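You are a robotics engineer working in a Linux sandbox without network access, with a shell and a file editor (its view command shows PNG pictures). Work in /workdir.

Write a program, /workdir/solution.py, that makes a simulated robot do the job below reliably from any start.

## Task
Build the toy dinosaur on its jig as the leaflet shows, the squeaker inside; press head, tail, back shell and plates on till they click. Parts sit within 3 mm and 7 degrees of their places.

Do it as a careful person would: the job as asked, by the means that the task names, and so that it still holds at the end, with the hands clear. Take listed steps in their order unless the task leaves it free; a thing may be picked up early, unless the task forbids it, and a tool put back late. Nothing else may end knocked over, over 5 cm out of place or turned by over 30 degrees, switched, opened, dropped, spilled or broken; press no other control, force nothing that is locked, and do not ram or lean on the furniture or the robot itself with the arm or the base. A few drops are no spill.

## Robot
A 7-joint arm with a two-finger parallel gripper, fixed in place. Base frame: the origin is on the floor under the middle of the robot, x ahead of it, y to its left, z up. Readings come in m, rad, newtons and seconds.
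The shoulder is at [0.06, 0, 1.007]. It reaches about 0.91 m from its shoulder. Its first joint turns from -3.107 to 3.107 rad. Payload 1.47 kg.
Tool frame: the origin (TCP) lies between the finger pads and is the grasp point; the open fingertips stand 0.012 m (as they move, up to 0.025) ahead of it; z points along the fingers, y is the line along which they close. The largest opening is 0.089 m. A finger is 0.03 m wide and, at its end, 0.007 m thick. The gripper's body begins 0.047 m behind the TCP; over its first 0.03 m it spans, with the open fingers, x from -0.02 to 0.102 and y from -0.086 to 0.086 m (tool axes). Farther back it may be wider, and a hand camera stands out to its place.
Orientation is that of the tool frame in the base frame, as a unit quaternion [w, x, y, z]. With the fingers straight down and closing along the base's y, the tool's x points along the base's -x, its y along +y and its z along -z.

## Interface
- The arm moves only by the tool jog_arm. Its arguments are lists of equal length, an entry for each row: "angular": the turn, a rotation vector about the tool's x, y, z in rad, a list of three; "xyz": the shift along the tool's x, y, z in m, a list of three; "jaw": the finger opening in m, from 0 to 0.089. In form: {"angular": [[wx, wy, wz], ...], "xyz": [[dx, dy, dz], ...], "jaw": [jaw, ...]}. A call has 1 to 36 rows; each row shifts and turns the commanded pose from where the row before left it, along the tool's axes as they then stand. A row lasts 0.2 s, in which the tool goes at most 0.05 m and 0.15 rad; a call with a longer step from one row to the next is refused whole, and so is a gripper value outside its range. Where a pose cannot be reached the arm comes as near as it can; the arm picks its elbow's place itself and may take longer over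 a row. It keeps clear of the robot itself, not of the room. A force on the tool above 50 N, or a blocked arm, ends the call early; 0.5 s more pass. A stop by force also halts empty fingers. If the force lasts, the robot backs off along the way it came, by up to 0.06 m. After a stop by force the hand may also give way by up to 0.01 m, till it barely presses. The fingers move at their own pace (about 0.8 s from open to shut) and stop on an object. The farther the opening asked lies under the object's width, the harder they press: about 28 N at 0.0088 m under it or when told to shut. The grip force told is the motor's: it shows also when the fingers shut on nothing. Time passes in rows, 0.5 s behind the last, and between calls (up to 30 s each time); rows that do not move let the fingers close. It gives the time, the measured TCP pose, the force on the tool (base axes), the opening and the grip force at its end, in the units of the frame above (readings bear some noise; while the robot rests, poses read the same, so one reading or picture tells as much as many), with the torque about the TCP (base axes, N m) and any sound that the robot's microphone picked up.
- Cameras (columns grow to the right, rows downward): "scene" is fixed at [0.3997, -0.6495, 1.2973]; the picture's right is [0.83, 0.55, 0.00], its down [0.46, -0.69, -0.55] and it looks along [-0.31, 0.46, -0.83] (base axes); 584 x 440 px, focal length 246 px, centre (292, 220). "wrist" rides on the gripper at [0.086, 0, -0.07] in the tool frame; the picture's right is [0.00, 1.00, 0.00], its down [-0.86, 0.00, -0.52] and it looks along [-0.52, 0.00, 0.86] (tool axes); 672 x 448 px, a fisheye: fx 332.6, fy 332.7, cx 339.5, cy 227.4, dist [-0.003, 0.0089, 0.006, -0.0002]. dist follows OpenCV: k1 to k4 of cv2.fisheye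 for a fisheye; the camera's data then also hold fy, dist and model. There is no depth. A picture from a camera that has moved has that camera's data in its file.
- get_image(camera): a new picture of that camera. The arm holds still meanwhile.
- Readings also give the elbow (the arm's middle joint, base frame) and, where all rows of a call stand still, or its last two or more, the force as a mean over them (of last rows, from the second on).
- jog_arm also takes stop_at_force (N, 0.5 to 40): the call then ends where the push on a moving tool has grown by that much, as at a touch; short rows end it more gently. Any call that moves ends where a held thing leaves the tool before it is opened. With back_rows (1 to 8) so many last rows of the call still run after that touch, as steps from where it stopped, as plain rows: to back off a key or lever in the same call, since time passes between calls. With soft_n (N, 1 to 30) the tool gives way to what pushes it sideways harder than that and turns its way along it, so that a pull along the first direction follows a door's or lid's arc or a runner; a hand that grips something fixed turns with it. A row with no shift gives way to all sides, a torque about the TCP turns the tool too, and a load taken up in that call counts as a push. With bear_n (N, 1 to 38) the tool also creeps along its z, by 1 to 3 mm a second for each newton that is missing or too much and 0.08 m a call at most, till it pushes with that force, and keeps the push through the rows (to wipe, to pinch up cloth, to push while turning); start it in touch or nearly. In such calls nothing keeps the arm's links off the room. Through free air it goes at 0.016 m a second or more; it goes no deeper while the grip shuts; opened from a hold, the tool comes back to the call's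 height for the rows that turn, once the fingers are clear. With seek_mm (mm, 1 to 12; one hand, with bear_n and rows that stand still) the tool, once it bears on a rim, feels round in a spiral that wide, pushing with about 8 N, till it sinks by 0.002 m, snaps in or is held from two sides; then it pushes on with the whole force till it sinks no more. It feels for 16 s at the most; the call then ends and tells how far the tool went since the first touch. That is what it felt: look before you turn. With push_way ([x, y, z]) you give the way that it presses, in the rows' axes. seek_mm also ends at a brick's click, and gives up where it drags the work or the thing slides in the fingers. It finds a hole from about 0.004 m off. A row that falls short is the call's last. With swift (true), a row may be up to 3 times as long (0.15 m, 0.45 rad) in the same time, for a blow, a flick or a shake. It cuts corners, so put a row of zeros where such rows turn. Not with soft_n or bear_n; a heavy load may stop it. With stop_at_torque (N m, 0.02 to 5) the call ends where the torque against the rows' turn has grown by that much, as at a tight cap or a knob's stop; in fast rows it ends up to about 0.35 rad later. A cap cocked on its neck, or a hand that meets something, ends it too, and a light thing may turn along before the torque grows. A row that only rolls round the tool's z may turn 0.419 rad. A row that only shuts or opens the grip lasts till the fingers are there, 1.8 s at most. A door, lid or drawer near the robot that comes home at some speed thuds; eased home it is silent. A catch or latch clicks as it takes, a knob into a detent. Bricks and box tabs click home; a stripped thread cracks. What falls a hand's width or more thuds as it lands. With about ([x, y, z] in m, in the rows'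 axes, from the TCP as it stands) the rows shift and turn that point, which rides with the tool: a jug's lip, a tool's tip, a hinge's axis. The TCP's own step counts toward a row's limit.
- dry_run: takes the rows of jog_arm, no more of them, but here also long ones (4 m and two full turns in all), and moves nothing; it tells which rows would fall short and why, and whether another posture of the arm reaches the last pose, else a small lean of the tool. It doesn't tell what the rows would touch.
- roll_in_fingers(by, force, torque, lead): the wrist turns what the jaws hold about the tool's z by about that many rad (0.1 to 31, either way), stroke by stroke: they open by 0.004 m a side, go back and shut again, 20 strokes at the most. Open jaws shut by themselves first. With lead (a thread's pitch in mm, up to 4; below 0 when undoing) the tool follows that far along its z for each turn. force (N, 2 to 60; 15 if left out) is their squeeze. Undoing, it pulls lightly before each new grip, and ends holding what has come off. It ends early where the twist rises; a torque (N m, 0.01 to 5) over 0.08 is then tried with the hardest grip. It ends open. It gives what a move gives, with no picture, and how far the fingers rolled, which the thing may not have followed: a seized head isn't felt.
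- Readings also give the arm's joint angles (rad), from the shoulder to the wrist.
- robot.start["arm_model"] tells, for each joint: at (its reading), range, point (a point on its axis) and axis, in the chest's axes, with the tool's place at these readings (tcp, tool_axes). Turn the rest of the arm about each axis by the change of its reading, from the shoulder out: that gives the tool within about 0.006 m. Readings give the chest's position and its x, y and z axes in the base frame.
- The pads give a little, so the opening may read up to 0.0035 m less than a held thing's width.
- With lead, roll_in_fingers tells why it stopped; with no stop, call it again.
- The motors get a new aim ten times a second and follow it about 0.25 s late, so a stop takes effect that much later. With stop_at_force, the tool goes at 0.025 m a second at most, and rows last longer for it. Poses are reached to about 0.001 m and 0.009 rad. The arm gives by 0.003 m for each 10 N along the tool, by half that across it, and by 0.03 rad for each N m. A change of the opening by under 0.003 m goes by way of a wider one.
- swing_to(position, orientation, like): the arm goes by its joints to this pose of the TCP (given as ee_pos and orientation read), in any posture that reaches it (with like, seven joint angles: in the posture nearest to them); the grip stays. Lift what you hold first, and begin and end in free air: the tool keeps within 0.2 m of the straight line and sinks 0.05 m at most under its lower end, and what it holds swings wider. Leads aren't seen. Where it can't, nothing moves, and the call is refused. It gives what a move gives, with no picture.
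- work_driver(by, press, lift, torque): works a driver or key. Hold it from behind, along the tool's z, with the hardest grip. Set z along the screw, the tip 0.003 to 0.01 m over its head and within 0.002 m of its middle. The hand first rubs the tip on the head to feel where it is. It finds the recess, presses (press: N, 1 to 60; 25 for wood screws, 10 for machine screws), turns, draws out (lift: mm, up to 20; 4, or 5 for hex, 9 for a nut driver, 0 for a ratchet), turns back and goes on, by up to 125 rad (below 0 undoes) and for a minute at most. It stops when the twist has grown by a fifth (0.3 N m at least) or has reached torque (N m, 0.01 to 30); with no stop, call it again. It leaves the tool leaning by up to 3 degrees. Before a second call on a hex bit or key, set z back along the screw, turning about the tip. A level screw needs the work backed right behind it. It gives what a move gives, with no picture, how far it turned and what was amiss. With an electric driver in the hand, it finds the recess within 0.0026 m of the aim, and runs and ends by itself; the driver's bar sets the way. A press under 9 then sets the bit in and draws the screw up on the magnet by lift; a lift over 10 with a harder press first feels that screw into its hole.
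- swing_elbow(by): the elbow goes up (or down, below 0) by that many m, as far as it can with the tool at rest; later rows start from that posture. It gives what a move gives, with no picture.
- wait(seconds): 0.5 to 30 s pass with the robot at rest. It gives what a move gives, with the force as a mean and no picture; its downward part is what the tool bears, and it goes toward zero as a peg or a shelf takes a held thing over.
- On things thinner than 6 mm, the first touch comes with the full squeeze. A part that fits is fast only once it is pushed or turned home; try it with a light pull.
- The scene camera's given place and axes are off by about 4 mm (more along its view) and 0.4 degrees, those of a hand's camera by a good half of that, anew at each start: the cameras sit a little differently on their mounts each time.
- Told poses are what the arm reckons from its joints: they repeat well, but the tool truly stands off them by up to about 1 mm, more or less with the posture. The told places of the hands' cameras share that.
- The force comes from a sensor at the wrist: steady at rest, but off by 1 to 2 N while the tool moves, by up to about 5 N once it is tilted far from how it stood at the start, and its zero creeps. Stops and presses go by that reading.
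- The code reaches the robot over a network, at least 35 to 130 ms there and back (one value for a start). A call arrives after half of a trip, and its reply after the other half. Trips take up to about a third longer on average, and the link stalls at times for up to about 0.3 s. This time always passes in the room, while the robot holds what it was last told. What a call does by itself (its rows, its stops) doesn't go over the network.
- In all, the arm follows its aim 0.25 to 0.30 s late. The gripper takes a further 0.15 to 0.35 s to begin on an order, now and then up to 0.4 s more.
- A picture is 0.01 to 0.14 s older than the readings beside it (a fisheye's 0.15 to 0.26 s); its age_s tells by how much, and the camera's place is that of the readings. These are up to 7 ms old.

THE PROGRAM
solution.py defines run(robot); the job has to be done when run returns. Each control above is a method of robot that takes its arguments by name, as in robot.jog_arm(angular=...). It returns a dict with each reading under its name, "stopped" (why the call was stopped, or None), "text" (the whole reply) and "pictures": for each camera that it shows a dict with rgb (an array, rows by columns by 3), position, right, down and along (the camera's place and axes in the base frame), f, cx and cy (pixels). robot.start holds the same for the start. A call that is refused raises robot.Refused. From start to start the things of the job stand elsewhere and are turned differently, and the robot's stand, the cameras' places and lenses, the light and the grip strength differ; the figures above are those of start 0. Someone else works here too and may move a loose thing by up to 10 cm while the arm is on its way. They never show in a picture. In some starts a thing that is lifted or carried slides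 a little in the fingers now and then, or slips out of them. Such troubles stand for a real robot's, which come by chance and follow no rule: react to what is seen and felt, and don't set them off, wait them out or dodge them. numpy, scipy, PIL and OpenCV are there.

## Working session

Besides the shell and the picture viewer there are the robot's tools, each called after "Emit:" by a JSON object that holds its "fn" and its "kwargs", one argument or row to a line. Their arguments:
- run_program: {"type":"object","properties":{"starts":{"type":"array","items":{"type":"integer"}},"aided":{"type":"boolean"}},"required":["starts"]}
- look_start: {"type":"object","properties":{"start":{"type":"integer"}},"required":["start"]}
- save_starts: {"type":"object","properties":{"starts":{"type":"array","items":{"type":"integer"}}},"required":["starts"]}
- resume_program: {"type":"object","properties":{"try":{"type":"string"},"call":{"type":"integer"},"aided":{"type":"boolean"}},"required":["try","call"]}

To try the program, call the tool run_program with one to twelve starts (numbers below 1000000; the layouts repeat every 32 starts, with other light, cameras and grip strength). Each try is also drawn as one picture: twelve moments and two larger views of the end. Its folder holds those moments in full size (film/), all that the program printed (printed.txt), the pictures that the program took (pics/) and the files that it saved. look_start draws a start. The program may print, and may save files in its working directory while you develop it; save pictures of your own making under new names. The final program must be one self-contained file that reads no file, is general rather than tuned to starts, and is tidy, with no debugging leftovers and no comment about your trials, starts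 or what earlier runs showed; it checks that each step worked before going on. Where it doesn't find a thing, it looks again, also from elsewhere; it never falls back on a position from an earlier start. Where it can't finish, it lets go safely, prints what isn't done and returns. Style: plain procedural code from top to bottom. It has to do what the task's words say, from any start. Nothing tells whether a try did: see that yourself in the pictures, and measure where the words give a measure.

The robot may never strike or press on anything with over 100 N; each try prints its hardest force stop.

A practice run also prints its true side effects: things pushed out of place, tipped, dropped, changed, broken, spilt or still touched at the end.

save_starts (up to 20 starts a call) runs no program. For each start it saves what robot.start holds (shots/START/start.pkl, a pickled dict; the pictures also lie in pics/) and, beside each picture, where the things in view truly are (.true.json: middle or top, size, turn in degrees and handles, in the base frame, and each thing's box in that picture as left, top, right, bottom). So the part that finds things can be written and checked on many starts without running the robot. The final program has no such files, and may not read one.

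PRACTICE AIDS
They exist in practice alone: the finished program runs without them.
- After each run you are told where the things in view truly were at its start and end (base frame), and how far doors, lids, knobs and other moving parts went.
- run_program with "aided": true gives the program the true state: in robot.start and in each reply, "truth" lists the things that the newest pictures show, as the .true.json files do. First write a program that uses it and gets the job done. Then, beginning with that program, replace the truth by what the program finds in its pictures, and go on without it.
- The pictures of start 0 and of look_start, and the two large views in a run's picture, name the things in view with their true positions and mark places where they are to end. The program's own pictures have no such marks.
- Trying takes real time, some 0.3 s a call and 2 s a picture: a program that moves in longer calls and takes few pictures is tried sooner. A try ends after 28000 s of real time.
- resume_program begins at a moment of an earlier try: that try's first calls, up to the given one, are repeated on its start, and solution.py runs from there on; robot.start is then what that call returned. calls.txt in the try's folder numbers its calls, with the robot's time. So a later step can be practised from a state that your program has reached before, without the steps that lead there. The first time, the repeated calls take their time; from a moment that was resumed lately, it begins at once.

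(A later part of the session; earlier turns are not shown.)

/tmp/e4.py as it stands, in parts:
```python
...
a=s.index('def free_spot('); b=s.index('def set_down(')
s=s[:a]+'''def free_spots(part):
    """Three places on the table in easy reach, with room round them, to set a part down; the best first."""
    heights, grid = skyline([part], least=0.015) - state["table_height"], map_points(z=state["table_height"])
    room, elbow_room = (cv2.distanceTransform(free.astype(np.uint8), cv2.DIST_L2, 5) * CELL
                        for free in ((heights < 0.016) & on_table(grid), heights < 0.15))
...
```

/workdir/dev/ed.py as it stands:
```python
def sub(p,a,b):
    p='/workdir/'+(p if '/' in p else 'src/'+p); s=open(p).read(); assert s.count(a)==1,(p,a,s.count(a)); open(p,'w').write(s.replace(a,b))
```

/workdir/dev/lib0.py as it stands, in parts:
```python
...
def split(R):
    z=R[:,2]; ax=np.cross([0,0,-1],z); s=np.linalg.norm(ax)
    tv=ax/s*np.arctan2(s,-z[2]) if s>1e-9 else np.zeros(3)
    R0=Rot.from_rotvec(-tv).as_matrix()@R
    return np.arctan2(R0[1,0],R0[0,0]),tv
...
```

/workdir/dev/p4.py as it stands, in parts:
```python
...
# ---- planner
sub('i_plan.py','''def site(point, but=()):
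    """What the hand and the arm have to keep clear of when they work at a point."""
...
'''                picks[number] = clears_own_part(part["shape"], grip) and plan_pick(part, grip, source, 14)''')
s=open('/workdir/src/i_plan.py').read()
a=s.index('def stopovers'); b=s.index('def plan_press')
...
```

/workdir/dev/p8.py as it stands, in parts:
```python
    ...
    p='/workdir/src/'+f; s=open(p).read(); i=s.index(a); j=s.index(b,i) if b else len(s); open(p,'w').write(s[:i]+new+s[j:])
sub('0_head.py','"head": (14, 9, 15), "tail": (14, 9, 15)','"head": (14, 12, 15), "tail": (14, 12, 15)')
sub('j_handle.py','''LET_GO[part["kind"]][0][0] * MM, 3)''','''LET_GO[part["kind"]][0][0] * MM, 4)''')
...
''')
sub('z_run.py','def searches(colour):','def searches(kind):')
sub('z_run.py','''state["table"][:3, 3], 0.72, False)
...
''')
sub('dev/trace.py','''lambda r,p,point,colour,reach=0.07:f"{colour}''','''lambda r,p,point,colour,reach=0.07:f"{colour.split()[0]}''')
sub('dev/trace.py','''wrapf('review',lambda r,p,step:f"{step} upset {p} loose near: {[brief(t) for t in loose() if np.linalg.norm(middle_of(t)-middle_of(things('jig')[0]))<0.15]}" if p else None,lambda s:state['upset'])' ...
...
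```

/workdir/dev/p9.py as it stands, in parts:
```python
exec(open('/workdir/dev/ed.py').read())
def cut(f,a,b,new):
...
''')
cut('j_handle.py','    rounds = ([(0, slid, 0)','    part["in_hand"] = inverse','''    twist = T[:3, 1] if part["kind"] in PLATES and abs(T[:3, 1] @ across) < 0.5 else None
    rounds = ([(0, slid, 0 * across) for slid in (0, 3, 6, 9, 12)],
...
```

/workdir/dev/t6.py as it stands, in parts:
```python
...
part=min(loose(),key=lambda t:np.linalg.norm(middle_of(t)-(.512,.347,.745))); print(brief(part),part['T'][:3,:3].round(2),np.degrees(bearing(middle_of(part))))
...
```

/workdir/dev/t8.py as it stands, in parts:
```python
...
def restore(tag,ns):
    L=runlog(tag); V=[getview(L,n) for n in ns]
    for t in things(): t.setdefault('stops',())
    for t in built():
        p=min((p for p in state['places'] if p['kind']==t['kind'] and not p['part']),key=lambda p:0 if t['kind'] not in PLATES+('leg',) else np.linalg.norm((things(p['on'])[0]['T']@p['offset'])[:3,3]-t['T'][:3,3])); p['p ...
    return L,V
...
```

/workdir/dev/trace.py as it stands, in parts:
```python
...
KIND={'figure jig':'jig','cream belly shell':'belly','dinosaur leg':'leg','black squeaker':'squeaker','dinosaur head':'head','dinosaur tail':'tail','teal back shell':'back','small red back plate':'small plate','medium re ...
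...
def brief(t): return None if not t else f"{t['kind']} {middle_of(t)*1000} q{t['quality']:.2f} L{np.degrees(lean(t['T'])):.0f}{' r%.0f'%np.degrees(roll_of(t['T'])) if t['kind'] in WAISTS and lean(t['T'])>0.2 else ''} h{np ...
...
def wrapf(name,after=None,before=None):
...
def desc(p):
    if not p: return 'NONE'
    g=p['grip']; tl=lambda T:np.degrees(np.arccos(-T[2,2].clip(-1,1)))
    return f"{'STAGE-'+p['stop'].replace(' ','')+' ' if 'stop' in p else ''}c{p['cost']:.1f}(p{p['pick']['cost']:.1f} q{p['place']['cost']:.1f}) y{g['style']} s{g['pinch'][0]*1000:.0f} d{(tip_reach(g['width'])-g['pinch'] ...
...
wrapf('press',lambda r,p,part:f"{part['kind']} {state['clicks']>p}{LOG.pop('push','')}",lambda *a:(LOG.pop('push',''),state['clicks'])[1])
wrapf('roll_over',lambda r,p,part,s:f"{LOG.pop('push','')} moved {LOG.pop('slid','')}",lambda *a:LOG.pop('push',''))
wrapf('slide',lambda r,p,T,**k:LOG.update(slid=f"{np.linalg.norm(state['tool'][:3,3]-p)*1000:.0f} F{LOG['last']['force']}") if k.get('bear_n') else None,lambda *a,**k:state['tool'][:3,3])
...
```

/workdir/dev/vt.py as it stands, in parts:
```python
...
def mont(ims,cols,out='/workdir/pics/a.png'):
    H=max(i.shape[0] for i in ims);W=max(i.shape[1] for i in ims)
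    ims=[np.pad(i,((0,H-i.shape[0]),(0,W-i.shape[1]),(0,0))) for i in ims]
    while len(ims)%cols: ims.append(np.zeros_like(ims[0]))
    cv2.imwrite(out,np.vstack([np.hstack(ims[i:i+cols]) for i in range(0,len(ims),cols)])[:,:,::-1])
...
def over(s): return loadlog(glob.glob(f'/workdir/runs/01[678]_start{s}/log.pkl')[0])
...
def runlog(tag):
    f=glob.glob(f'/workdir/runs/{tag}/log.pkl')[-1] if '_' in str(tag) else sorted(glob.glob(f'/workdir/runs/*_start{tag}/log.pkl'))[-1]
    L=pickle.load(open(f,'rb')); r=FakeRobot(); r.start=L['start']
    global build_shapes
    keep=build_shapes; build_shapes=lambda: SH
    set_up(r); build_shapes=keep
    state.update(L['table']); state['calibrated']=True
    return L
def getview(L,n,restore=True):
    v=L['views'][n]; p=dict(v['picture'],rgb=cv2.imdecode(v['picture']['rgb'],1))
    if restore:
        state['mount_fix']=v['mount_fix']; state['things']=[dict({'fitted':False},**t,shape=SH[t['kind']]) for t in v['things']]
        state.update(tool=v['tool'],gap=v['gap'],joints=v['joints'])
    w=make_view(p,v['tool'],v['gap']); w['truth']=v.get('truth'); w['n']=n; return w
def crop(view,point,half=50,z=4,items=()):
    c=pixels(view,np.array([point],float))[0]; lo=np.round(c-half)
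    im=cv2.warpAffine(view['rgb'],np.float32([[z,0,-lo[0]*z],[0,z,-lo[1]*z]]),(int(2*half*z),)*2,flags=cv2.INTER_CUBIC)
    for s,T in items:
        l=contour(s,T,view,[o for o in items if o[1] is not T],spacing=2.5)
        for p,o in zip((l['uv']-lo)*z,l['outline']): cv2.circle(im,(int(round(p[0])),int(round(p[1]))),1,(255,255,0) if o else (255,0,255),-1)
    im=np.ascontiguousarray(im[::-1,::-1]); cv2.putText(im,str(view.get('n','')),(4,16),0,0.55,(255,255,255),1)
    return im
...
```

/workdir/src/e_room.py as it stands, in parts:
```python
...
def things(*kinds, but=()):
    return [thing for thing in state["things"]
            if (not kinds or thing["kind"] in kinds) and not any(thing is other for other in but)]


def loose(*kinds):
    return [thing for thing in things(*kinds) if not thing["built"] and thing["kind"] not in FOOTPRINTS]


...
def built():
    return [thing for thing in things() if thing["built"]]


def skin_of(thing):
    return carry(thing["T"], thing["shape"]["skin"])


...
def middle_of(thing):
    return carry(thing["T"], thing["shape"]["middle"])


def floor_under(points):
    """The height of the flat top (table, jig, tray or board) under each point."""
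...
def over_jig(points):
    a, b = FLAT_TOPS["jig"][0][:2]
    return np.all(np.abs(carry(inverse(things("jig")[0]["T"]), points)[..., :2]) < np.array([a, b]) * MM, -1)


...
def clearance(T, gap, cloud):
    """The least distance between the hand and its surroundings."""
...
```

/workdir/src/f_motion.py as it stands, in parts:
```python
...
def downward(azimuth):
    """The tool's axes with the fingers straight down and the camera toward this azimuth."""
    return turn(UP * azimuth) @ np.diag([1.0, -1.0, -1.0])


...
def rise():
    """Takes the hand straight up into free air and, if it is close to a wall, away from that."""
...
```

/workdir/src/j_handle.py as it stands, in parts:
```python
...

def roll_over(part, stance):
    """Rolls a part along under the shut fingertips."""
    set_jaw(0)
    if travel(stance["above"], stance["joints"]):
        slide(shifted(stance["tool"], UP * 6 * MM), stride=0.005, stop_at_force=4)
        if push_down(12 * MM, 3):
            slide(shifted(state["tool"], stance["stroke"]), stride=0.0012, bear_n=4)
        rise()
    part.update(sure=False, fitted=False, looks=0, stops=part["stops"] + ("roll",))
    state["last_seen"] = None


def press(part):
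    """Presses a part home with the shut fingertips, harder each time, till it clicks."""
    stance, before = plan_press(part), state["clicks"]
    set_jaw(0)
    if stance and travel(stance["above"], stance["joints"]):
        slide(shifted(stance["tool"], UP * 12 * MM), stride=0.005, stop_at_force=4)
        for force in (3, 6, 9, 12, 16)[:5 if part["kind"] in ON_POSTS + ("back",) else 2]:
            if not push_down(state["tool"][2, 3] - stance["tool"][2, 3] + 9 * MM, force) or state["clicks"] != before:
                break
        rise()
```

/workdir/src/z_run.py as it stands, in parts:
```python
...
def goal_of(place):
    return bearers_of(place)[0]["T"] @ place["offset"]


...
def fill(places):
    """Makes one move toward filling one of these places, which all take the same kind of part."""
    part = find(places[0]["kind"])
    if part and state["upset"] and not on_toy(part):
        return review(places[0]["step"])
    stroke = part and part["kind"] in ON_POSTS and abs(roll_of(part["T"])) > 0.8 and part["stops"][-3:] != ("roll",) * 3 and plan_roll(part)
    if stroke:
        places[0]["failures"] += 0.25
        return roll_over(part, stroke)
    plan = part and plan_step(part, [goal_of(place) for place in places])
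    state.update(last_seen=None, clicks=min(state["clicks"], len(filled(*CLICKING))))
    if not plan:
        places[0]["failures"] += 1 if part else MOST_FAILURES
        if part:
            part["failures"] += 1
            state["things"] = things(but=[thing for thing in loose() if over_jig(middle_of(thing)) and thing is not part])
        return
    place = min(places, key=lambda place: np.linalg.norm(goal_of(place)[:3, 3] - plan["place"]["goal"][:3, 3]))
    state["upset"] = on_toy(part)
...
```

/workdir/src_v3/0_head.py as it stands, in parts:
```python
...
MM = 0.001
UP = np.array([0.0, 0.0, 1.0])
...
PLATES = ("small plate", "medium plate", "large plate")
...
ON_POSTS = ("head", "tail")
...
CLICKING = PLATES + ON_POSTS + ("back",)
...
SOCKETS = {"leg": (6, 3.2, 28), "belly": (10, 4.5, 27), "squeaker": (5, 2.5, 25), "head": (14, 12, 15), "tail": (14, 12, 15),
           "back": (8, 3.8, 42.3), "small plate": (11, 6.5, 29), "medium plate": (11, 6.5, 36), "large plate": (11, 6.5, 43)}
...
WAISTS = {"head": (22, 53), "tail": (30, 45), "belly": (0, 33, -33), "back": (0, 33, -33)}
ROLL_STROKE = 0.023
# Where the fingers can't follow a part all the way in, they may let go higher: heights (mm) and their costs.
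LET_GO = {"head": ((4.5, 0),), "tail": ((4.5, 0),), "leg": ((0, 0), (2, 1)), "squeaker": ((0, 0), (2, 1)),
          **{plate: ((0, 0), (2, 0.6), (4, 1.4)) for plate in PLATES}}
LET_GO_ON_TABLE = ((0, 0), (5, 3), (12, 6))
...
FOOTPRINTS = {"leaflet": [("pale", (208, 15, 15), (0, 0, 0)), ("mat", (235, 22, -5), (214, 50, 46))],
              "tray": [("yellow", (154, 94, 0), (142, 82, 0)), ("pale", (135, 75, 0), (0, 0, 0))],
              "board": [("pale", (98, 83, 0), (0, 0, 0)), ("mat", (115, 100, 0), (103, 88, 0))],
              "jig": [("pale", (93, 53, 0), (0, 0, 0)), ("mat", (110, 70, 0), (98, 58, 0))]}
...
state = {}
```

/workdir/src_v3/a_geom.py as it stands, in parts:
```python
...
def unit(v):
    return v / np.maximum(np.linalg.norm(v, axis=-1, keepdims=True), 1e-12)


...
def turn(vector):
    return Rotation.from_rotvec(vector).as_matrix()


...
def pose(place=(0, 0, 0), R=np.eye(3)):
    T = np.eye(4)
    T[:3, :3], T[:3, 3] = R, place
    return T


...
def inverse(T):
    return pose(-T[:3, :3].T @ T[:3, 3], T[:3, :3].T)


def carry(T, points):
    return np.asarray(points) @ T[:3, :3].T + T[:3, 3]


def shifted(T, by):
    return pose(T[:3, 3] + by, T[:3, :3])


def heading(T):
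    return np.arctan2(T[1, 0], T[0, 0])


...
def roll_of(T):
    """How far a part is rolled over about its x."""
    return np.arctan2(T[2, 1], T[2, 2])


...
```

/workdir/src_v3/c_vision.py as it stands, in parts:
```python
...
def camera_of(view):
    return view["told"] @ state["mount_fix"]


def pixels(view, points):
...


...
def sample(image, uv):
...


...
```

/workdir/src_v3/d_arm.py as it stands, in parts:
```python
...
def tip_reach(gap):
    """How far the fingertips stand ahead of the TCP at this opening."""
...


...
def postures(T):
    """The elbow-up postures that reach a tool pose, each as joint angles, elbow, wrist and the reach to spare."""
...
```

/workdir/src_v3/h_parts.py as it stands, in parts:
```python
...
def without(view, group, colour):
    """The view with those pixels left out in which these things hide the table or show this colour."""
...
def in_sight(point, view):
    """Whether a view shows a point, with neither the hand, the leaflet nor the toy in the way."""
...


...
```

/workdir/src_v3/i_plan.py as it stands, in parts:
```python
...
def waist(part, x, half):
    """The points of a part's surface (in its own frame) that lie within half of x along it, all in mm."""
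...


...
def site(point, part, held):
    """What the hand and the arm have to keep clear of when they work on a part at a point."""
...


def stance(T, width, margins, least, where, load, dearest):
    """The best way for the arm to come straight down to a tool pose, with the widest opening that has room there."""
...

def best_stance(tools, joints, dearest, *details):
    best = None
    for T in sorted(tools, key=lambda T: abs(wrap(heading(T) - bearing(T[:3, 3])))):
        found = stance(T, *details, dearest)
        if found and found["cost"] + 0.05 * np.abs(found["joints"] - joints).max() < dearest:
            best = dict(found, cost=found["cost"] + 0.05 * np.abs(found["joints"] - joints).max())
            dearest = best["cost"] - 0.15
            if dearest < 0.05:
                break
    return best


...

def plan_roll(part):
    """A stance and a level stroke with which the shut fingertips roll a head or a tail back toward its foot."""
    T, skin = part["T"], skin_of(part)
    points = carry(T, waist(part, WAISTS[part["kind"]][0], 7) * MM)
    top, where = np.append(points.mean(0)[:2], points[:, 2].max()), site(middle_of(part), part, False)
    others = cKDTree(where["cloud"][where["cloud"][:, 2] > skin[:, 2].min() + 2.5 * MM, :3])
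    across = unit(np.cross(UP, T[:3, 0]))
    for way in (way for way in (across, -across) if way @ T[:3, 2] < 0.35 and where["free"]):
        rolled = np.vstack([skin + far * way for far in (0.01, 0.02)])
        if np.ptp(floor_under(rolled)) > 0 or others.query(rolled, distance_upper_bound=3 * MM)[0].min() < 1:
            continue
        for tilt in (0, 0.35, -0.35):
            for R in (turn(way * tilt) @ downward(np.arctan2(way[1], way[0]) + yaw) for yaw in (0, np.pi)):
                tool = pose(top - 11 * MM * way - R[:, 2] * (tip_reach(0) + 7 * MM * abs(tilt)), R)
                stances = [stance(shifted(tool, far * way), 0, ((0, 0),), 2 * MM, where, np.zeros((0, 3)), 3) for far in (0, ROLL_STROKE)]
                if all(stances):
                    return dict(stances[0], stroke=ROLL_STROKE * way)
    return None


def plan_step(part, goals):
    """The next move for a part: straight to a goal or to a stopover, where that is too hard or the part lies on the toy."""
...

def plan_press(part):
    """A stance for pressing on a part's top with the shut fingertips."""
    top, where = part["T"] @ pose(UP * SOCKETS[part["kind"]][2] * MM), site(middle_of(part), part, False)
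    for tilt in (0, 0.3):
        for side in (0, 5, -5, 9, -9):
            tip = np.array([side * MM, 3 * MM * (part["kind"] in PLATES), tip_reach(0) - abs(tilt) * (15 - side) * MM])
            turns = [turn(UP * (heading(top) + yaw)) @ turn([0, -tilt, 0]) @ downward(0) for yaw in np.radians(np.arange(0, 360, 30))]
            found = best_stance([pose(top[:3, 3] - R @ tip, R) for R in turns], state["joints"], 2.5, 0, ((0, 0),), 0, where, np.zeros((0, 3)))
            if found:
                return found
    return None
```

```bash
cd /workdir && sed -n '/^729s/,$p' runs/029_start191/trace.txt | grep "HEARD\|press\|set_in\|sits" | sed 's/  */ /g' | cut -c1-120; grep -il "pop" runs/0*/trace.txt runs/0*/printed.txt 2>/dev/null | tr '\n' ' '; cat > dev/t15.py <<'E'
exec(open('/workdir/dev/t8.py').read().split("if __name__")[0])
L=runlog('030_start214')
for n in (65,69,88,97,104,113,120,133,135,136,137,138,139):
    print(n,[(KIND[x['name']][:5],round(x['centre'][2]*1000,1),x['tilt']) for x in L['views'][n]['truth'] if KIND[x['name']] in CLICKING and x['centre'][2]>0.79])
print(L['views'][139]['truth'][0])
E
OMP_NUM_THREADS=1 python3 dev/t15.py; tail -5 runs/030_start214/calls.txt | cut -c1-200; ls runs/030_start214
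```

```text
729s c511 v103 HEARD snap, pop
731s c512 v103 set_in ok short -0.9 F[0.1, -0.2, -0.3] 3N:13.5 5N:2.6 8N:0.1
744s c521 v103 press large plate False 3N:12.7 6N:0.0
751s c528 v105 sits large plate home [-0.5 -0.7 -0. ] -0.0 cs0.92
788s c555 v110 HEARD snap
788s c555 v110 set_in ok short 0.5 F[0.4, 0.0, -0.2] 3N:14.5
801s c564 v110 press medium plate False 3N:11.1 6N:-0.1
809s c571 v112 sits medium plate home [-0.3 -0.4 0.7] -0.5 cs0.86
846s c598 v117 HEARD snap
846s c598 v117 set_in ok short 1.6 F[0.3, 0.5, -0.1] 3N:13.2
858s c607 v117 press small plate False 3N:10.7 6N:0.0
866s c614 v119 sits small plate home [-0.6 -0.4 0.8] -1.6 cs0.90
872s c620 v121 sits back home [-0.1 1.6 -0.1] 0.2 cs0.81
872s c620 v121 sits small plate home [ 0.3 -0.7 0.8] -0.7 cs0.96
872s c620 v121 sits medium plate home [-0. -1. 0.9] 0.8 cs0.95
872s c620 v121 sits large plate home [-0.3 -1. 0.5] -1.1 cs0.91
872s c620 v121 sits medium plate home [-0. -0.4 1. ] -1.3 cs0.87
872s c620 v121 sits small plate home [-0.3 -0.4 0.2] -0.8 cs0.92
882s c626 v121 press small plate False 3N:10.0 6N:0.0
888s c631 v121 press medium plate False 3N:11.9 6N:0.0
894s c636 v121 press large plate False 3N:12.1 6N:0.0
898s c639 v121 HEARD snap
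900s c640 v121 press medium plate True 3N:11.3
runs/022_start0/trace.txt runs/022_start28/trace.txt runs/024_start125/trace.txt runs/029_start169/trace.txt runs/029_start191/trace.txt runs/030_start200/trace.txt runs/030_start214/trace.txt runs/007_start12/printed.txt runs/011_start12/printed.txt 65 [('head', 809.0, 0), ('tail', 810.0, 0)]
69 [('head', 809.0, 0), ('tail', 810.0, 0)]
88 [('head', 809.0, 0), ('tail', 810.0, 0), ('back', 824.0, 0)]
97 [('head', 809.0, 0), ('tail', 810.0, 0), ('back', 824.0, 0), ('small', 847.0, 0)]
104 [('head', 809.0, 0), ('tail', 810.0, 0), ('back', 824.0, 0), ('mediu', 853.0, 0), ('small', 847.0, 0)]
113 [('head', 809.0, 0), ('tail', 810.0, 0), ('back', 824.0, 0), ('mediu', 853.0, 0), ('large', 856.0, 0), ('small', 847.0, 0)]
120 [('head', 809.0, 0), ('tail', 810.0, 0), ('back', 824.0, 0), ('mediu', 853.0, 0), ('large', 856.0, 0), ('mediu', 853.0, 0), ('small', 847.0, 0)]
133 [('head', 809.0, 0), ('tail', 810.0, 0), ('back', 824.0, 0), ('mediu', 853.0, 0), ('large', 856.0, 0)]
135 [('head', 809.0, 0), ('tail', 810.0, 0), ('back', 824.0, 0), ('small', 862.0, 2), ('mediu', 853.0, 0), ('large', 856.0, 0), ('mediu', 853.0, 0)]
136 [('head', 809.0, 0), ('tail', 810.0, 0), ('back', 825.0, 0), ('small', 848.0, 0), ('mediu', 854.0, 0), ('large', 858.0, 0), ('mediu', 854.0, 0), ('small', 848.0, 0)]
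137 [('head', 809.0, 0), ('tail', 810.0, 0), ('back', 825.0, 0), ('small', 848.0, 0), ('mediu', 854.0, 0), ('large', 858.0, 0), ('mediu', 854.0, 0), ('small', 848.0, 0)]
138 [('head', 809.0, 0), ('tail', 810.0, 0), ('back', 825.0, 0), ('small', 848.0, 0), ('mediu', 854.0, 0), ('large', 858.0, 0), ('mediu', 854.0, 0), ('small', 848.0, 0)]
139 [('head', 809.0, 0), ('tail', 810.0, 0), ('back', 825.0, 0), ('small', 848.0, 0), ('mediu', 854.0, 0), ('large', 858.0, 0), ('mediu', 854.0, 0), ('small', 848.0, 0)]
{'name': 'figure jig', 'centre': [0.369, -0.009, 0.75], 'size': [0.19, 0.11, 0.02], 'yaw': -159.0, 'tilt': 0, 'foot_top_z': [0.74, 0.76]}
789 1159.0 s jog_arm
790 1160.1 s jog_arm
791 1161.2 s jog_arm
792 1163.0 s jog_arm
793 1166.5 s swing_to
calls.txt
film
film.png
log.pkl
pics
printed.txt
solution.py
trace.txt
```

```bash
cd /workdir && cat > dev/t15.py <<'E'
exec(open('/workdir/dev/t8.py').read().split("if __name__")[0])
L=runlog('030_start197')
for n in range(78,len(L['views'])):
    s=[([round(c*1000) for c in x['centre']],x['tilt']) for x in L['views'][n]['truth'] if KIND[x['name']]=='small plate' and not (0.84<x['centre'][2]<0.85) and abs(x['centre'][0]-0.524)>0.01]
    if s: print(n,s,end='; ')
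V=getview(L,80); print([(t['kind'],(t['T'][:3,3]*1000).round(),round(np.degrees(heading(t['T'])))) for t in things(*FOOTPRINTS)],state['table'][:3,3],state['table_size'],np.degrees(heading(state['table'])))
E
OMP_NUM_THREADS=1 python3 dev/t15.py; grep -n "leaflet" src/b_shapes.py; ls runs/030_start197/film
```

```text
78 [([880, 93, 754], 0)]; 81 [([769, 345, 748], 90)]; 89 [([458, 260, 876], 4)]; 90 [([458, 261, 863], 1)]; 101 [([769, 345, 748], 90)]; 102 [([769, 345, 748], 90)]; 107 [([769, 345, 748], 90)]; 109 [([769, 345, 748], 90)]; 130 [([769, 345, 748], 90)]; 132 [([769, 345, 748], 90)]; 133 [([769, 345, 748], 90)]; 134 [([769, 345, 748], 90)]; 145 [([769, 345, 748], 90)]; 146 [([769, 345, 748], 90)]; 147 [([769, 345, 748], 90)]; 160 [([769, 345, 748], 90)]; 161 [([769, 345, 748], 90)]; 162 [([769, 345, 748], 90)]; [('leaflet', array([606., 452., 740.]), -59), ('tray', array([199., 497., 740.]), 140), ('board', array([612., 110., 740.]), -45), ('jig', array([427., 293., 737.]), 135)] [0.5738 0.4412 0.7401] [0.4207 0.5957] 45.00000000000001
177:        "leaflet": make_shape(None, [sheet], blinds=[strut], spacing=12),
00_0s.png
01_38s.png
02_95s.png
03_142s.png
04_197s.png
05_275s.png
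06_347s.png
07_475s.png
08_653s.png
09_808s.png
10_945s.png
11_1067s.png
```

View /workdir/runs/030_start197/film.png

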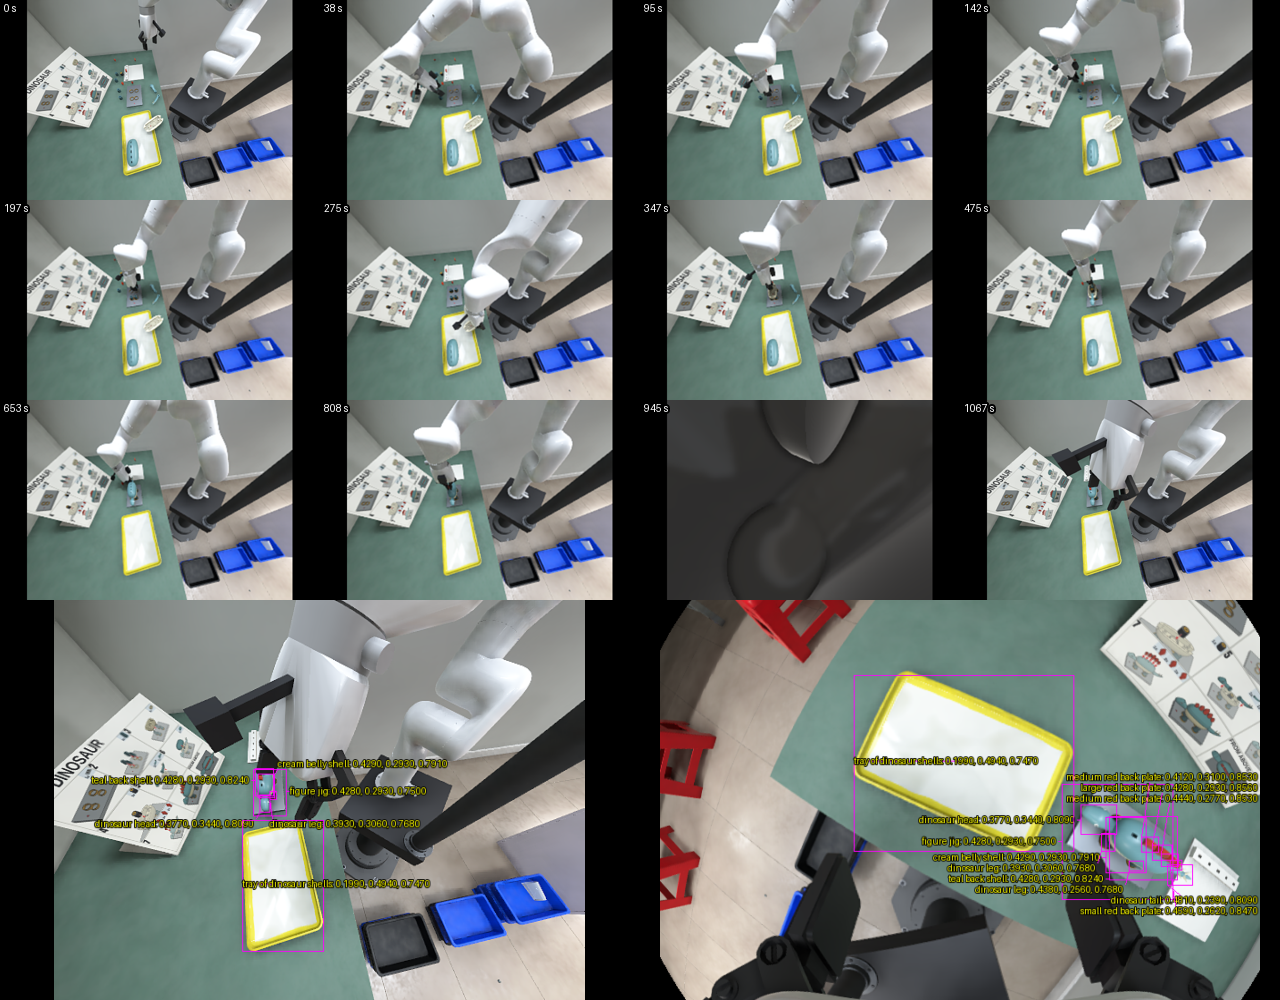

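```bash
cd /workdir && cat > dev/t15.py <<'E'
exec(open('/workdir/dev/t8.py').read().split("if __name__")[0])
L=runlog('030_start197'); P=np.array([.769,.345,.748]); ims=[]
for n in (81,101,130,133,145,147,160,162):
    v=getview(L,n); lf=things('leaflet')[0]
    ims.append(crop(v,P,50,3,[(lf['shape'],lf['T'])])); print(n,camera_of(v)[:3,3].round(2),in_sight(P,v),sample(v['maps']['red'],pixels(v,P[None])),sample(without(v,things(),'red')['open'],pixels(v,P[None])))
print((inverse(lf['T'])@np.append(P,1))*1000); mont(ims,4)
E
OMP_NUM_THREADS=1 python3 dev/t15.py; sed -n '/^def build_shapes/,$p' src/b_shapes.py
```

```text
81 [0.81 0.06 0.99] False [1.] [0.]
101 [0.75 0.12 0.94] False [1.] [0.]
130 [0.59 0.02 1.01] False [0.] [0.]
133 [ 0.57 -0.08  1.01] False [1.] [0.]
145 [ 0.71 -0.01  0.95] False [1.] [0.]
147 [0.74 0.23 0.97] False [0.] [0.]
160 [0.86 0.21 1.02] False [1.] [0.]
162 [0.86 0.21 1.02] False [1.] [0.]
[ 175.1551   85.627     7.5611 1000.    ]
def build_shapes():
    leg = ((11, 0), (11.95, 1.5), (11.9, 8), (11.2, 14), (10.85, 20), (11.05, 28), (5.7, 28), (4.1, 26.3), (4.1, 14))
    squeaker = turned([(12.1, 0), (13.05, 1), (13.05, 23.9), (12, 25)], n=28)
    rim = [oval(a, b, z, n=56, power=14) for a, b, z in ((148, 88, 0), (155, 95, 14), (149, 89, 14), (141, 81, 4))]
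    slots = [oblong(a, 2.95, 18.05, x, RAIL_Y) for kind, x, a in RAIL_SLOTS]
    sheet = loft([oblong(211, 1.5, 0), oblong(211, 1.5, 262, 0, 151)])
    strut = loft([oblong(211, 90, 0, 0, 103), oblong(211, 1, 250, 0, 150)])
    return {
        "jig": jig_shape(), "belly": belly_shape(), "back": back_shape(), "head": head_shape(), "tail": tail_shape(),
        "leg": make_shape("teal", [turned(leg, n=28)], crease=0.6),
        "squeaker": make_shape("black", [squeaker], [oval(9.55, 9.55, 25.15), oval(2.3, 2.3, 25.15, n=12)], crease=1.3),
        "small plate": plate_shape(4, 4.7, 7.9, 29), "medium plate": plate_shape(5, 6, 9.6, 36),
        "large plate": plate_shape(6, 6.9, 11.1, 43),
        "tray": make_shape("yellow", [loft(rim)], crease=3, spacing=4),
        "board": make_shape(None, [block(100, 85, 0, 6), block(95.2, 11.1, 6.1, 18, 0, RAIL_Y)], slots, spacing=4),
        "leaflet": make_shape(None, [sheet], blinds=[strut], spacing=12),
    }
```

View /workdir/pics/a.png

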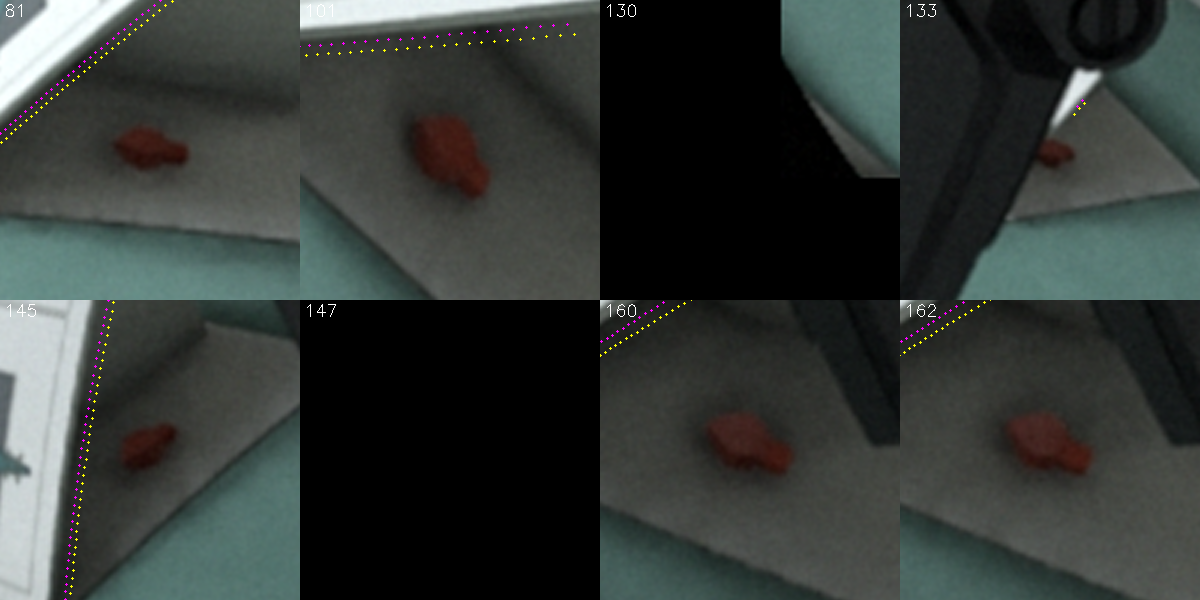

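```bash
cd /workdir && cat > dev/t15.py <<'E'
exec(open('/workdir/dev/t8.py').read().split("if __name__")[0])
L,V=restore('030_start214',[66]); part=[t for t in built() if t['kind']=='tail'][0]
top, where = part["T"] @ pose(UP * SOCKETS[part["kind"]][2] * MM), site(middle_of(part), part, False)
print(top[:3,3],state['shoulder'])
for tilt in (0,0.3,0.5):
    for side in (0,5,-5,9,-9):
        tip = np.array([side * MM, 0, tip_reach(0) - abs(tilt) * (15 - side) * MM]); row=[]
        for yaw in np.radians(np.arange(0,360,30)):
            R=turn(UP * (heading(top) + yaw)) @ turn([0, -tilt, 0]) @ downward(0); T=pose(top[:3,3]-R@tip,R)
            s=stance(T,0,((0,0),),0,where,np.zeros((0,3)),20); ps=postures(T)
            row.append(f"{s['cost']:.1f}" if s else f"-(c{clearance(T,0,where['cloud'])*1000:.0f},p{min(map(posture_cost,ps)) if ps else 99:.0f})")
        print(tilt,side,' '.join(row))
E
OMP_NUM_THREADS=1 python3 dev/t15.py
```

```text
[ 0.3335 -0.0222  0.8083] [0.0601 0.0001 1.0069]
0 0 6.7 5.5 6.3 5.4 6.3 6.2 6.0 5.5 6.3 5.4 6.5 -(c1,p99)
0 5 5.9 5.2 5.8 -(c-0,p4) 6.9 -(c-1,p4) 6.2 -(c-1,p4) -(c-1,p4) 5.2 5.4 -(c1,p99)
0 -5 6.9 -(c-1,p4) -(c-1,p4) 5.2 5.1 5.1 5.1 5.2 5.8 -(c-0,p4) 7.0 -(c-1,p99)
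0 9 -(c-1,p4) -(c-1,p4) -(c-1,p4) -(c-1,p4) -(c-1,p4) -(c-1,p5) 6.5 -(c-1,p4) -(c-1,p4) -(c-1,p4) 5.6 -(c-1,p99)
0 -9 7.1 -(c-1,p4) -(c-1,p4) -(c-1,p4) 5.4 -(c-1,p3) -(c-1,p3) -(c-1,p4) -(c-1,p4) -(c-1,p4) -(c-1,p5) -(c-1,p99)
0.3 0 -(c-2,p1) -(c-3,p1) -(c-2,p1) -(c-2,p1) -(c-2,p1) -(c-3,p99) -(c-3,p1) -(c-3,p1) -(c-3,p1) -(c-3,p1) -(c-3,p1) -(c-3,p99)
0.3 5 -(c-2,p1) -(c-2,p0) -(c-2,p1) -(c-2,p1) -(c-2,p1) -(c-3,p99) -(c-2,p1) -(c-3,p1) -(c-3,p1) -(c-2,p1) -(c-2,p1) -(c-3,p99)
0.3 -5 -(c-3,p1) -(c-3,p1) -(c-3,p1) -(c-3,p1) -(c-3,p1) -(c-3,p99) -(c-3,p1) -(c-3,p1) -(c-3,p1) -(c-3,p1) -(c-3,p1) -(c-3,p99)
0.3 9 -(c-3,p1) -(c-3,p0) -(c-3,p1) -(c-3,p1) -(c-3,p1) -(c-3,p99) -(c-1,p1) -(c-3,p1) -(c-3,p1) -(c-3,p1) -(c-2,p1) -(c-3,p99)
0.3 -9 -(c-3,p1) -(c-3,p1) -(c-3,p1) -(c-3,p1) -(c-3,p1) -(c-3,p99) -(c-3,p1) -(c-3,p1) -(c-3,p1) -(c-3,p1) -(c-3,p1) -(c-3,p99)
0.5 0 -(c-3,p1) -(c-3,p1) -(c-3,p1) -(c-3,p1) -(c-3,p5) -(c-3,p6) -(c-3,p6) -(c-3,p1) -(c-3,p1) -(c-3,p0) -(c-3,p1) -(c-3,p99)
0.5 5 -(c-3,p1) -(c-3,p1) -(c-3,p1) -(c-3,p1) -(c-3,p5) -(c-3,p6) -(c-3,p6) -(c-3,p1) -(c-3,p1) -(c-3,p0) -(c-3,p1) -(c-3,p99)
0.5 -5 -(c-3,p1) -(c-3,p1) -(c-3,p1) -(c-3,p1) -(c-3,p4) -(c-3,p6) -(c-3,p6) -(c-3,p1) -(c-3,p1) -(c-3,p0) -(c-3,p1) -(c-3,p99)
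0.5 9 -(c-3,p1) -(c-3,p1) -(c-3,p1) -(c-3,p1) -(c-3,p5) -(c-3,p6) -(c-3,p6) -(c-3,p1) -(c-3,p1) -(c-3,p1) -(c-3,p1) -(c-3,p99)
0.5 -9 -(c-3,p1) -(c-3,p1) -(c-3,p1) -(c-3,p1) -(c-3,p4) -(c-3,p6) -(c-3,p5) -(c-3,p1) -(c-3,p1) -(c-3,p0) -(c-3,p1) -(c-3,p99)
```

```bash
cd /workdir && python3 - <<'E'
exec(open('/workdir/dev/ed.py').read())
s=open('src/i_plan.py').read()
old=s[s.index('def plan_press(part):'):]
sub('i_plan.py',old,'''def plan_press(part):
    """A stance for pressing on a part's top with the shut fingertips."""
    top, where = part["T"] @ pose(UP * SOCKETS[part["kind"]][2] * MM), site(middle_of(part), part, False)
    for dearest in (2.5, 8):
        for tilt, side in TOUCHES[:7]:
            tools = touching(top, tilt, (side, 3 * (part["kind"] in PLATES)))
            found = best_stance(tools, state["joints"], dearest, 0, ((0, 0),), 0, where, np.zeros((0, 3)))
            if found:
                return found
    return None
''')
sub('i_plan.py','''def plan_roll(part):
    """A stance and a level stroke with which the shut fingertips roll a head or a tail back toward its foot."""
    T, skin = part["T"], skin_of(part)
    points = carry(T, waist(part, WAISTS[part["kind"]][0], 7) * MM)
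    top, where = np.append(points.mean(0)[:2], points[:, 2].max()), site(middle_of(part), part, False)
    others = cKDTree(where["cloud"][where["cloud"][:, 2] > skin[:, 2].min() + 2.5 * MM, :3])
    across = unit(np.cross(UP, T[:3, 0]))
    for way in (way for way in (across, -across) if way @ T[:3, 2] < 0.35 and where["free"]):
        rolled = np.vstack([skin + far * way for far in (0.01, 0.02)])
        if np.ptp(floor_under(rolled)) > 0 or others.query(rolled, distance_upper_bound=3 * MM)[0].min() < 1:
            continue
        for tilt in (0, 0.35, -0.35):
            for R in (turn(way * tilt) @ downward(np.arctan2(way[1], way[0]) + yaw) for yaw in (0, np.pi)):
                tool = pose(top - 11 * MM * way - R[:, 2] * (tip_reach(0) + 7 * MM * abs(tilt)), R)
                stances = [stance(shifted(tool, far * way), 0, ((0, 0),), 2 * MM, where, np.zeros((0, 3)), 3) for far in (0, ROLL_STROKE)]
                if all(stances):
                    return dict(stances[0], stroke=ROLL_STROKE * way)
    return None
''','''def touching(top, tilt, at):
    """The tool poses, facing all ways, in which the shut fingertips touch a place from above with this spot of theirs (mm)."""
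    turns = [turn(UP * (heading(top) + yaw)) @ turn([0, -tilt, 0]) @ downward(0) for yaw in np.radians(np.arange(0, 360, 30))]
    return [pose(top[:3, 3] - R @ [at[0] * MM, at[1] * MM, tip_reach(0)], R) for R in turns]


def hindrances(part, where):
    """The surface points that a part could run into as it slides along its floor."""
    return cKDTree(where["cloud"][where["cloud"][:, 2] > skin_of(part)[:, 2].min() + 2.5 * MM, :3])


def stroke_stance(tools, stroke, least, where):
    """The stance for the first of these poses from which the shut fingertips are free to make a stroke."""
    for tool in tools:
        stances = [stance(T, 0, ((0, 0),), least, where, np.zeros((0, 3)), 4.5) for T in (tool, shifted(tool, stroke))]
        if all(stances):
            return dict(stances[0], stroke=stroke)
    return None


def plan_roll(part):
    """A stance and a level stroke with which the shut fingertips roll a head or a tail back toward its foot."""
    T, points = part["T"], carry(part["T"], waist(part, WAISTS[part["kind"]][0], 7) * MM)
    top, where = np.append(points.mean(0)[:2], points[:, 2].max()), site(middle_of(part), part, False)
    across = unit(np.cross(UP, T[:3, 0]))
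    for way in (way for way in (across, -across) if way @ T[:3, 2] < 0.35 and where["free"]):
        rolled = np.vstack([skin_of(part) + far * way for far in (0.01, 0.02)])
        if np.ptp(floor_under(rolled)) == 0 and hindrances(part, where).query(rolled)[0].min() > 3 * MM:
            turns = [(turn(way * tilt) @ downward(np.arctan2(way[1], way[0]) + yaw), tilt) for tilt in (0, 0.35, -0.35) for yaw in (0, np.pi)]
            tools = [pose(top - 11 * MM * way - R[:, 2] * (tip_reach(0) + 7 * MM * abs(tilt)), R) for R, tilt in turns]
            found = stroke_stance(tools, STROKE * way, 2 * MM, where)
            if found:
                return found
    return None


def plan_drag(part):
    """A stance and a level stroke with which the shut fingertips draw a part away from what hems it in."""
    def room(by):
        return others.query(skin[::4] + by, distance_upper_bound=0.05)[0].clip(0, 0.05).mean()

    skin, middle, where = skin_of(part), middle_of(part), site(middle_of(part), part, False)
    others, crest, floor = hindrances(part, where), skin[skin[:, 2] > skin[:, 2].max() - 1.5 * MM], floor_under(middle[None])[0]
    strokes = [turn(UP * yaw)[:, 0] * STROKE * share for yaw in np.radians(np.arange(0, 360, 30)) for share in (1, 0.6)]
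    for stroke in sorted(strokes, key=room, reverse=True) if skin[:, 2].min() < floor + 3 * MM else ():
        swept = np.vstack([skin + share * stroke for share in (0.5, 1)])
        if room(stroke) > room(0) + 3 * MM and floor_under(middle[None] + 1.2 * stroke)[0] == floor and others.query(swept)[0].min() > MM:
            for top in (crest.mean(0), (crest.mean(0) + 2 * crest[np.argmax(crest @ stroke)]) / 3):
                tools = [tool for tilt, side in TOUCHES for tool in touching(pose(top), tilt, (side, 0))]
                found = stroke_stance(tools, stroke, MM, where)
                if found:
                    return found
    return None
''')
sub('0_head.py','''ROLL_STROKE = 0.023
''','''STROKE = 0.023
# Ways to touch a part with the shut fingertips: the hand's tilt (rad), and the spot along them (mm) that touches.
TOUCHES = ((0, 0), (0, 5), (0, -5), (0, 9), (0, -9), (0.3, -12), (0.3, -9), (0.55, -13), (0.8, -14))
''')
sub('j_handle.py','''def roll_over(part, stance):
    """Rolls a part along under the shut fingertips."""''','''def stroke_over(part, stance):
    """Rolls or draws a part along under the shut fingertips."""''')
sub('j_handle.py','''stride=0.0012, bear_n=4)
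        rise()
    part.update(sure=False, fitted=False, looks=0, stops=part["stops"] + ("roll",))
    state["last_seen"] = None
''','''stride=0.0012, bear_n=4, push_way=(-state["tool"][2, :3]).tolist())
        rise()
    part.update(sure=False, fitted=False, looks=0, failures=0, stops=part["stops"] + ("stroke",))
    state.update(last_seen=None, upset=over_jig(middle_of(part)))
''')
sub('j_handle.py','''part["kind"] in ON_POSTS + ("back",) else 2]''','''part["kind"] in ON_POSTS + ("back", "large plate") else 2]''')
sub('z_run.py','''    stroke = part and part["kind"] in ON_POSTS and abs(roll_of(part["T"])) > 0.8 and part["stops"][-3:] != ("roll",) * 3 and plan_roll(part)
    if stroke:
        places[0]["failures"] += 0.25
        return roll_over(part, stroke)
    plan = part and plan_step(part, [goal_of(place) for place in places])
''','''    plan = part and plan_for(part, [goal_of(place) for place in places])
    if plan and "stroke" in plan:
        places[0]["failures"] += 0.25
        return stroke_over(part, plan)
''')
sub('i_plan.py','''def plan_press(part):''','''def plan_for(part, goals):
    """What to do next with a part: roll it back, carry it, or first draw it out where it is hard to get at."""
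    may_stroke = part["stops"][-3:] != ("stroke",) * 3
    roll = may_stroke and part["kind"] in ON_POSTS and abs(roll_of(part["T"])) > 0.8 and plan_roll(part)
    if roll:
        return roll
    step = plan_step(part, goals)
    return may_stroke and (not step or step["cost"] > 20 or part["failures"] > 1) and plan_drag(part) or step


def plan_press(part):''')
sub('i_plan.py','''        found = stance(T, *details, dearest)
        if found and found["cost"] + 0.05 * np.abs(found["joints"] - joints).max() < dearest:
            best = dict(found, cost=found["cost"] + 0.05 * np.abs(found["joints"] - joints).max())
''','''        found = stance(T, *details, dearest)
        if found and found["cost"] + swing_cost(joints, found["joints"]) < dearest:
            best = dict(found, cost=found["cost"] + swing_cost(joints, found["joints"]))
''')
sub('i_plan.py','''def best_stance(tools, joints, dearest, *details):
''','''def swing_cost(a, b):
    """Larger for a long way between two postures, the more so where the forearm has to turn over."""
    return 0.05 * np.abs(b - a).max() + 1.5 * max(0, abs(b[4] - a[4]) - 1.3)


def best_stance(tools, joints, dearest, *details):
''')
sub('dev/trace.py',"wrapf('roll_over',","wrapf('plan_drag',lambda r,p,part:None if not r else f\"{r['stroke']*1000} tilt {np.degrees(np.arccos(-r['tool'][2,2])):.0f} c{r['cost']:.1f}\")\nwrapf('stroke_over',")
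E
cat > dev/t15.py <<'E'
exec(open('/workdir/dev/t8.py').read().split("if __name__")[0])
def sd(p): return desc(p) if not p or 'grip' in p else f"stroke {(p['stroke']*1000).round()} tilt {np.degrees(np.arccos(-p['tool'][2,2])):.0f} c{p['cost']:.1f} at {(p['tool'][:3,3]*1000).round()}"
L,V=restore('030_start214',[66]); part=[t for t in built() if t['kind']=='tail'][0]
p=plan_press(part); print(p['cost'],p['joints'],p['tool'][:3,2])
for tag,n,kind in (('030_start196',139,'large plate'),('030_start196',143,'large plate'),('030_start197',78,'small plate')):
    L,V=restore(tag,[n]); part=min(loose(kind),key=lambda t:np.linalg.norm(middle_of(t)-state['tool'][:3,3])); t0=time.time()
    goal=goal_of([p for p in state['places'] if not p['part']][0]); p=plan_for(part,[goal]); print(brief(part),sd(p),time.time()-t0)
    if p and 'stroke' in p:
        part['T']=shifted(part['T'],0.8*p['stroke']); print('  then',sd(plan_for(part,[goal])))
E
OMP_NUM_THREADS=1 python3 dev/t15.py; grep -n "roll" dev/roll.py | head -5
```

```text
5.48548902941664 [-0.0812 -0.5349  0.      2.861   0.      0.8155 -0.9825] [ 0.  0. -1.]
large plate [ 456.  -303.2  759.4] q0.83 L90 h-113 stroke [23.  0.  0.] tilt 0 c1.9 at [ 455. -303.  789.] 9.830636501312256
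  then edge c22.8(p5.4 q3.9) y6 s-12 d3 t16/75 m7
large plate [ 453.9 -284.   759.1] q0.81 L90 h8 stroke [ 20. -12.   0.] tilt 32 c3.1 at [ 459. -292.  791.] 10.80096173286438
  then lying c19.1(p0.1 q0.2) y2.5 s-10 d2 t0/0 m7
small plate [881.   92.7 754.3] q0.79 L0 h101  c8.2(p2.4 q2.6) y2.5 s0 d2 t30/30 m7 3.4433531761169434
3:# dev: rolling experiment
9:def dump(part,roll):
13:        R=turn(T[:3,0]*roll); tool=pose(state['tool'][:3,3],R@state['tool'][:3,:3]); slide(tool)
25:            plan=plan_roll(part); state['last_seen']=None
26:            if plan: roll_over(part,plan)
```

```bash
cd /workdir && grep -h "press tail" runs/0*_start22/trace.txt runs/0*_start54/trace.txt runs/0*_start150/trace.txt 2>/dev/null | head -3; for f in runs/02[2-9]*/trace.txt runs/030*/trace.txt; do awk -v f=$f '/plan_step/{p=$0} /pick_up/{ if (p ~ /plate/ && p ~ /STAGE/) {split(p,a,"plan_step "); print substr(f,6,12), a[2], $5, $7} }' $f; done | sed 's/ plate//; s/STAGE-//' | sort -k3,3 -k6,6 | awk '{print}' | cut -c1-95
```

```text
022_start18/ medium STAGE90 c19.5(p0.6 q0.5) y2.5 s-8 d2 t0/0 m7 True 19.2/19.2
022_start18/ small STAGE90 c20.6(p1.0 q0.4) y2.5 s12 d2 t0/0 m7 True 16.1/15.8
022_start28/ medium STAGE90 c20.2(p1.8 q0.6) y2.5 s0 d2 t0/0 m7 True 19.3/19.2
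023_start28/ medium asitis c26.8(p3.0 q0.5) y2.5 s-12 d2 t4/4 m7 True 19.6/19.2
024_start114 medium asitis c23.9(p1.7 q0.4) y2.5 s0 d2 t3/3 m7 True 19.4/19.2
024_start125 medium asitis c23.7(p1.6 q0.3) y2.5 s0 d2 t1/1 m7 True 19.6/19.2
030_start196 large edge c23.4(p5.9 q3.9) y6 s-12 d3 t16/75 m7 False 12.5/43.0
023_start1/t medium lying c20.3(p1.8 q0.4) y2.5 s6 d2 t0/0 m7 True 19.0/19.2
023_start28/ medium lying c19.3(p1.0 q0.5) y2.5 s0 d2 t0/0 m7 True 19.3/19.2
024_start114 medium lying c20.3(p1.6 q0.3) y2.5 s8 d2 t3/0 m7 True 19.4/19.2
024_start114 small lying c21.7(p2.2 q0.2) y2.5 s12 d2 t0/0 m5 True 15.8/15.8
029_start161 medium lying c20.5(p2.3 q0.4) y2.5 s0 d2 t0/0 m7 True 19.2/19.2
029_start186 small lying c18.8(p0.8 q0.2) y2.5 s0 d2 t0/0 m7 True 16.1/15.8
029_start188 medium lying c19.0(p0.8 q0.5) y2.5 s0 d2 t0/0 m7 True 19.2/19.2
030_start193 medium lying c19.9(p1.8 q0.3) y2.5 s0 d2 t0/0 m7 True 19.0/19.2
024_start125 medium lying c20.6(p2.1 q0.5) y6 s-3 d3 t0/0 m5 True 36.0/36.0
026_start148 small lying c21.7(p3.1 q0.6) y6 s-3 d3 t0/0 m7 True 28.8/29.0
026_start148 small lying c26.0(p3.3 q2.5) y6 s-12 d3 t45/45 m7 True 28.8/29.0
024_start104 small slot c5.0(p0.3 q0.1) y0 s3 d4 t8/0 m7 True 10.1/10.0
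023_start1/t medium slot c12.4(p3.3 q0.3) y2.5 s-12 d2 t60/30 m7 True 19.0/19.2
023_start28/ medium slot c18.6(p9.3 q0.5) y2.5 s-12 d2 t60/30 m7 True 18.7/19.2
024_start100 small slot c22.1(p12.3 q1.0) y2.5 s-12 d2 t60/30 m7 True 14.8/15.8
024_start114 medium slot c18.8(p9.6 q0.4) y2.5 s-12 d2 t61/30 m7 True 19.1/19.2
024_start114 small slot c12.8(p3.1 q0.9) y2.5 s-12 d2 t60/30 m7 True 15.8/15.8
024_start114 small slot c15.2(p5.5 q0.9) y2.5 s-12 d2 t60/30 m7 True 15.8/15.8
024_start125 medium slot c12.3(p3.2 q0.3) y2.5 s-12 d2 t60/30 m7 True 19.2/19.2
026_start138 medium slot c9.2(p0.7 q0.7) y2.5 s-8 d4 t45/45 m7 True 19.1/19.2
026_start143 medium slot c15.2(p5.3 q1.1) y2.5 s-12 d2 t60/30 m7 True 19.2/19.2
026_start149 medium slot c11.6(p2.6 q1.1) y2.5 s-8 d4 t45/45 m7 True 19.3/19.2
029_start161 medium slot c12.2(p3.1 q0.3) y2.5 s-12 d2 t60/30 m7 True 19.2/19.2
029_start186 small slot c14.3(p4.4 q1.1) y2.5 s-12 d2 t60/30 m7 True 16.1/15.8
029_start188 medium slot c12.3(p3.1 q0.4) y2.5 s-12 d2 t60/30 m7 True 19.2/19.2
030_start193 medium slot c12.6(p3.4 q0.3) y2.5 s-12 d2 t60/30 m7 True 19.0/19.2
030_start202 medium slot c9.1(p0.5 q0.7) y2.5 s-8 d4 t45/45 m7 True 19.1/19.2
```

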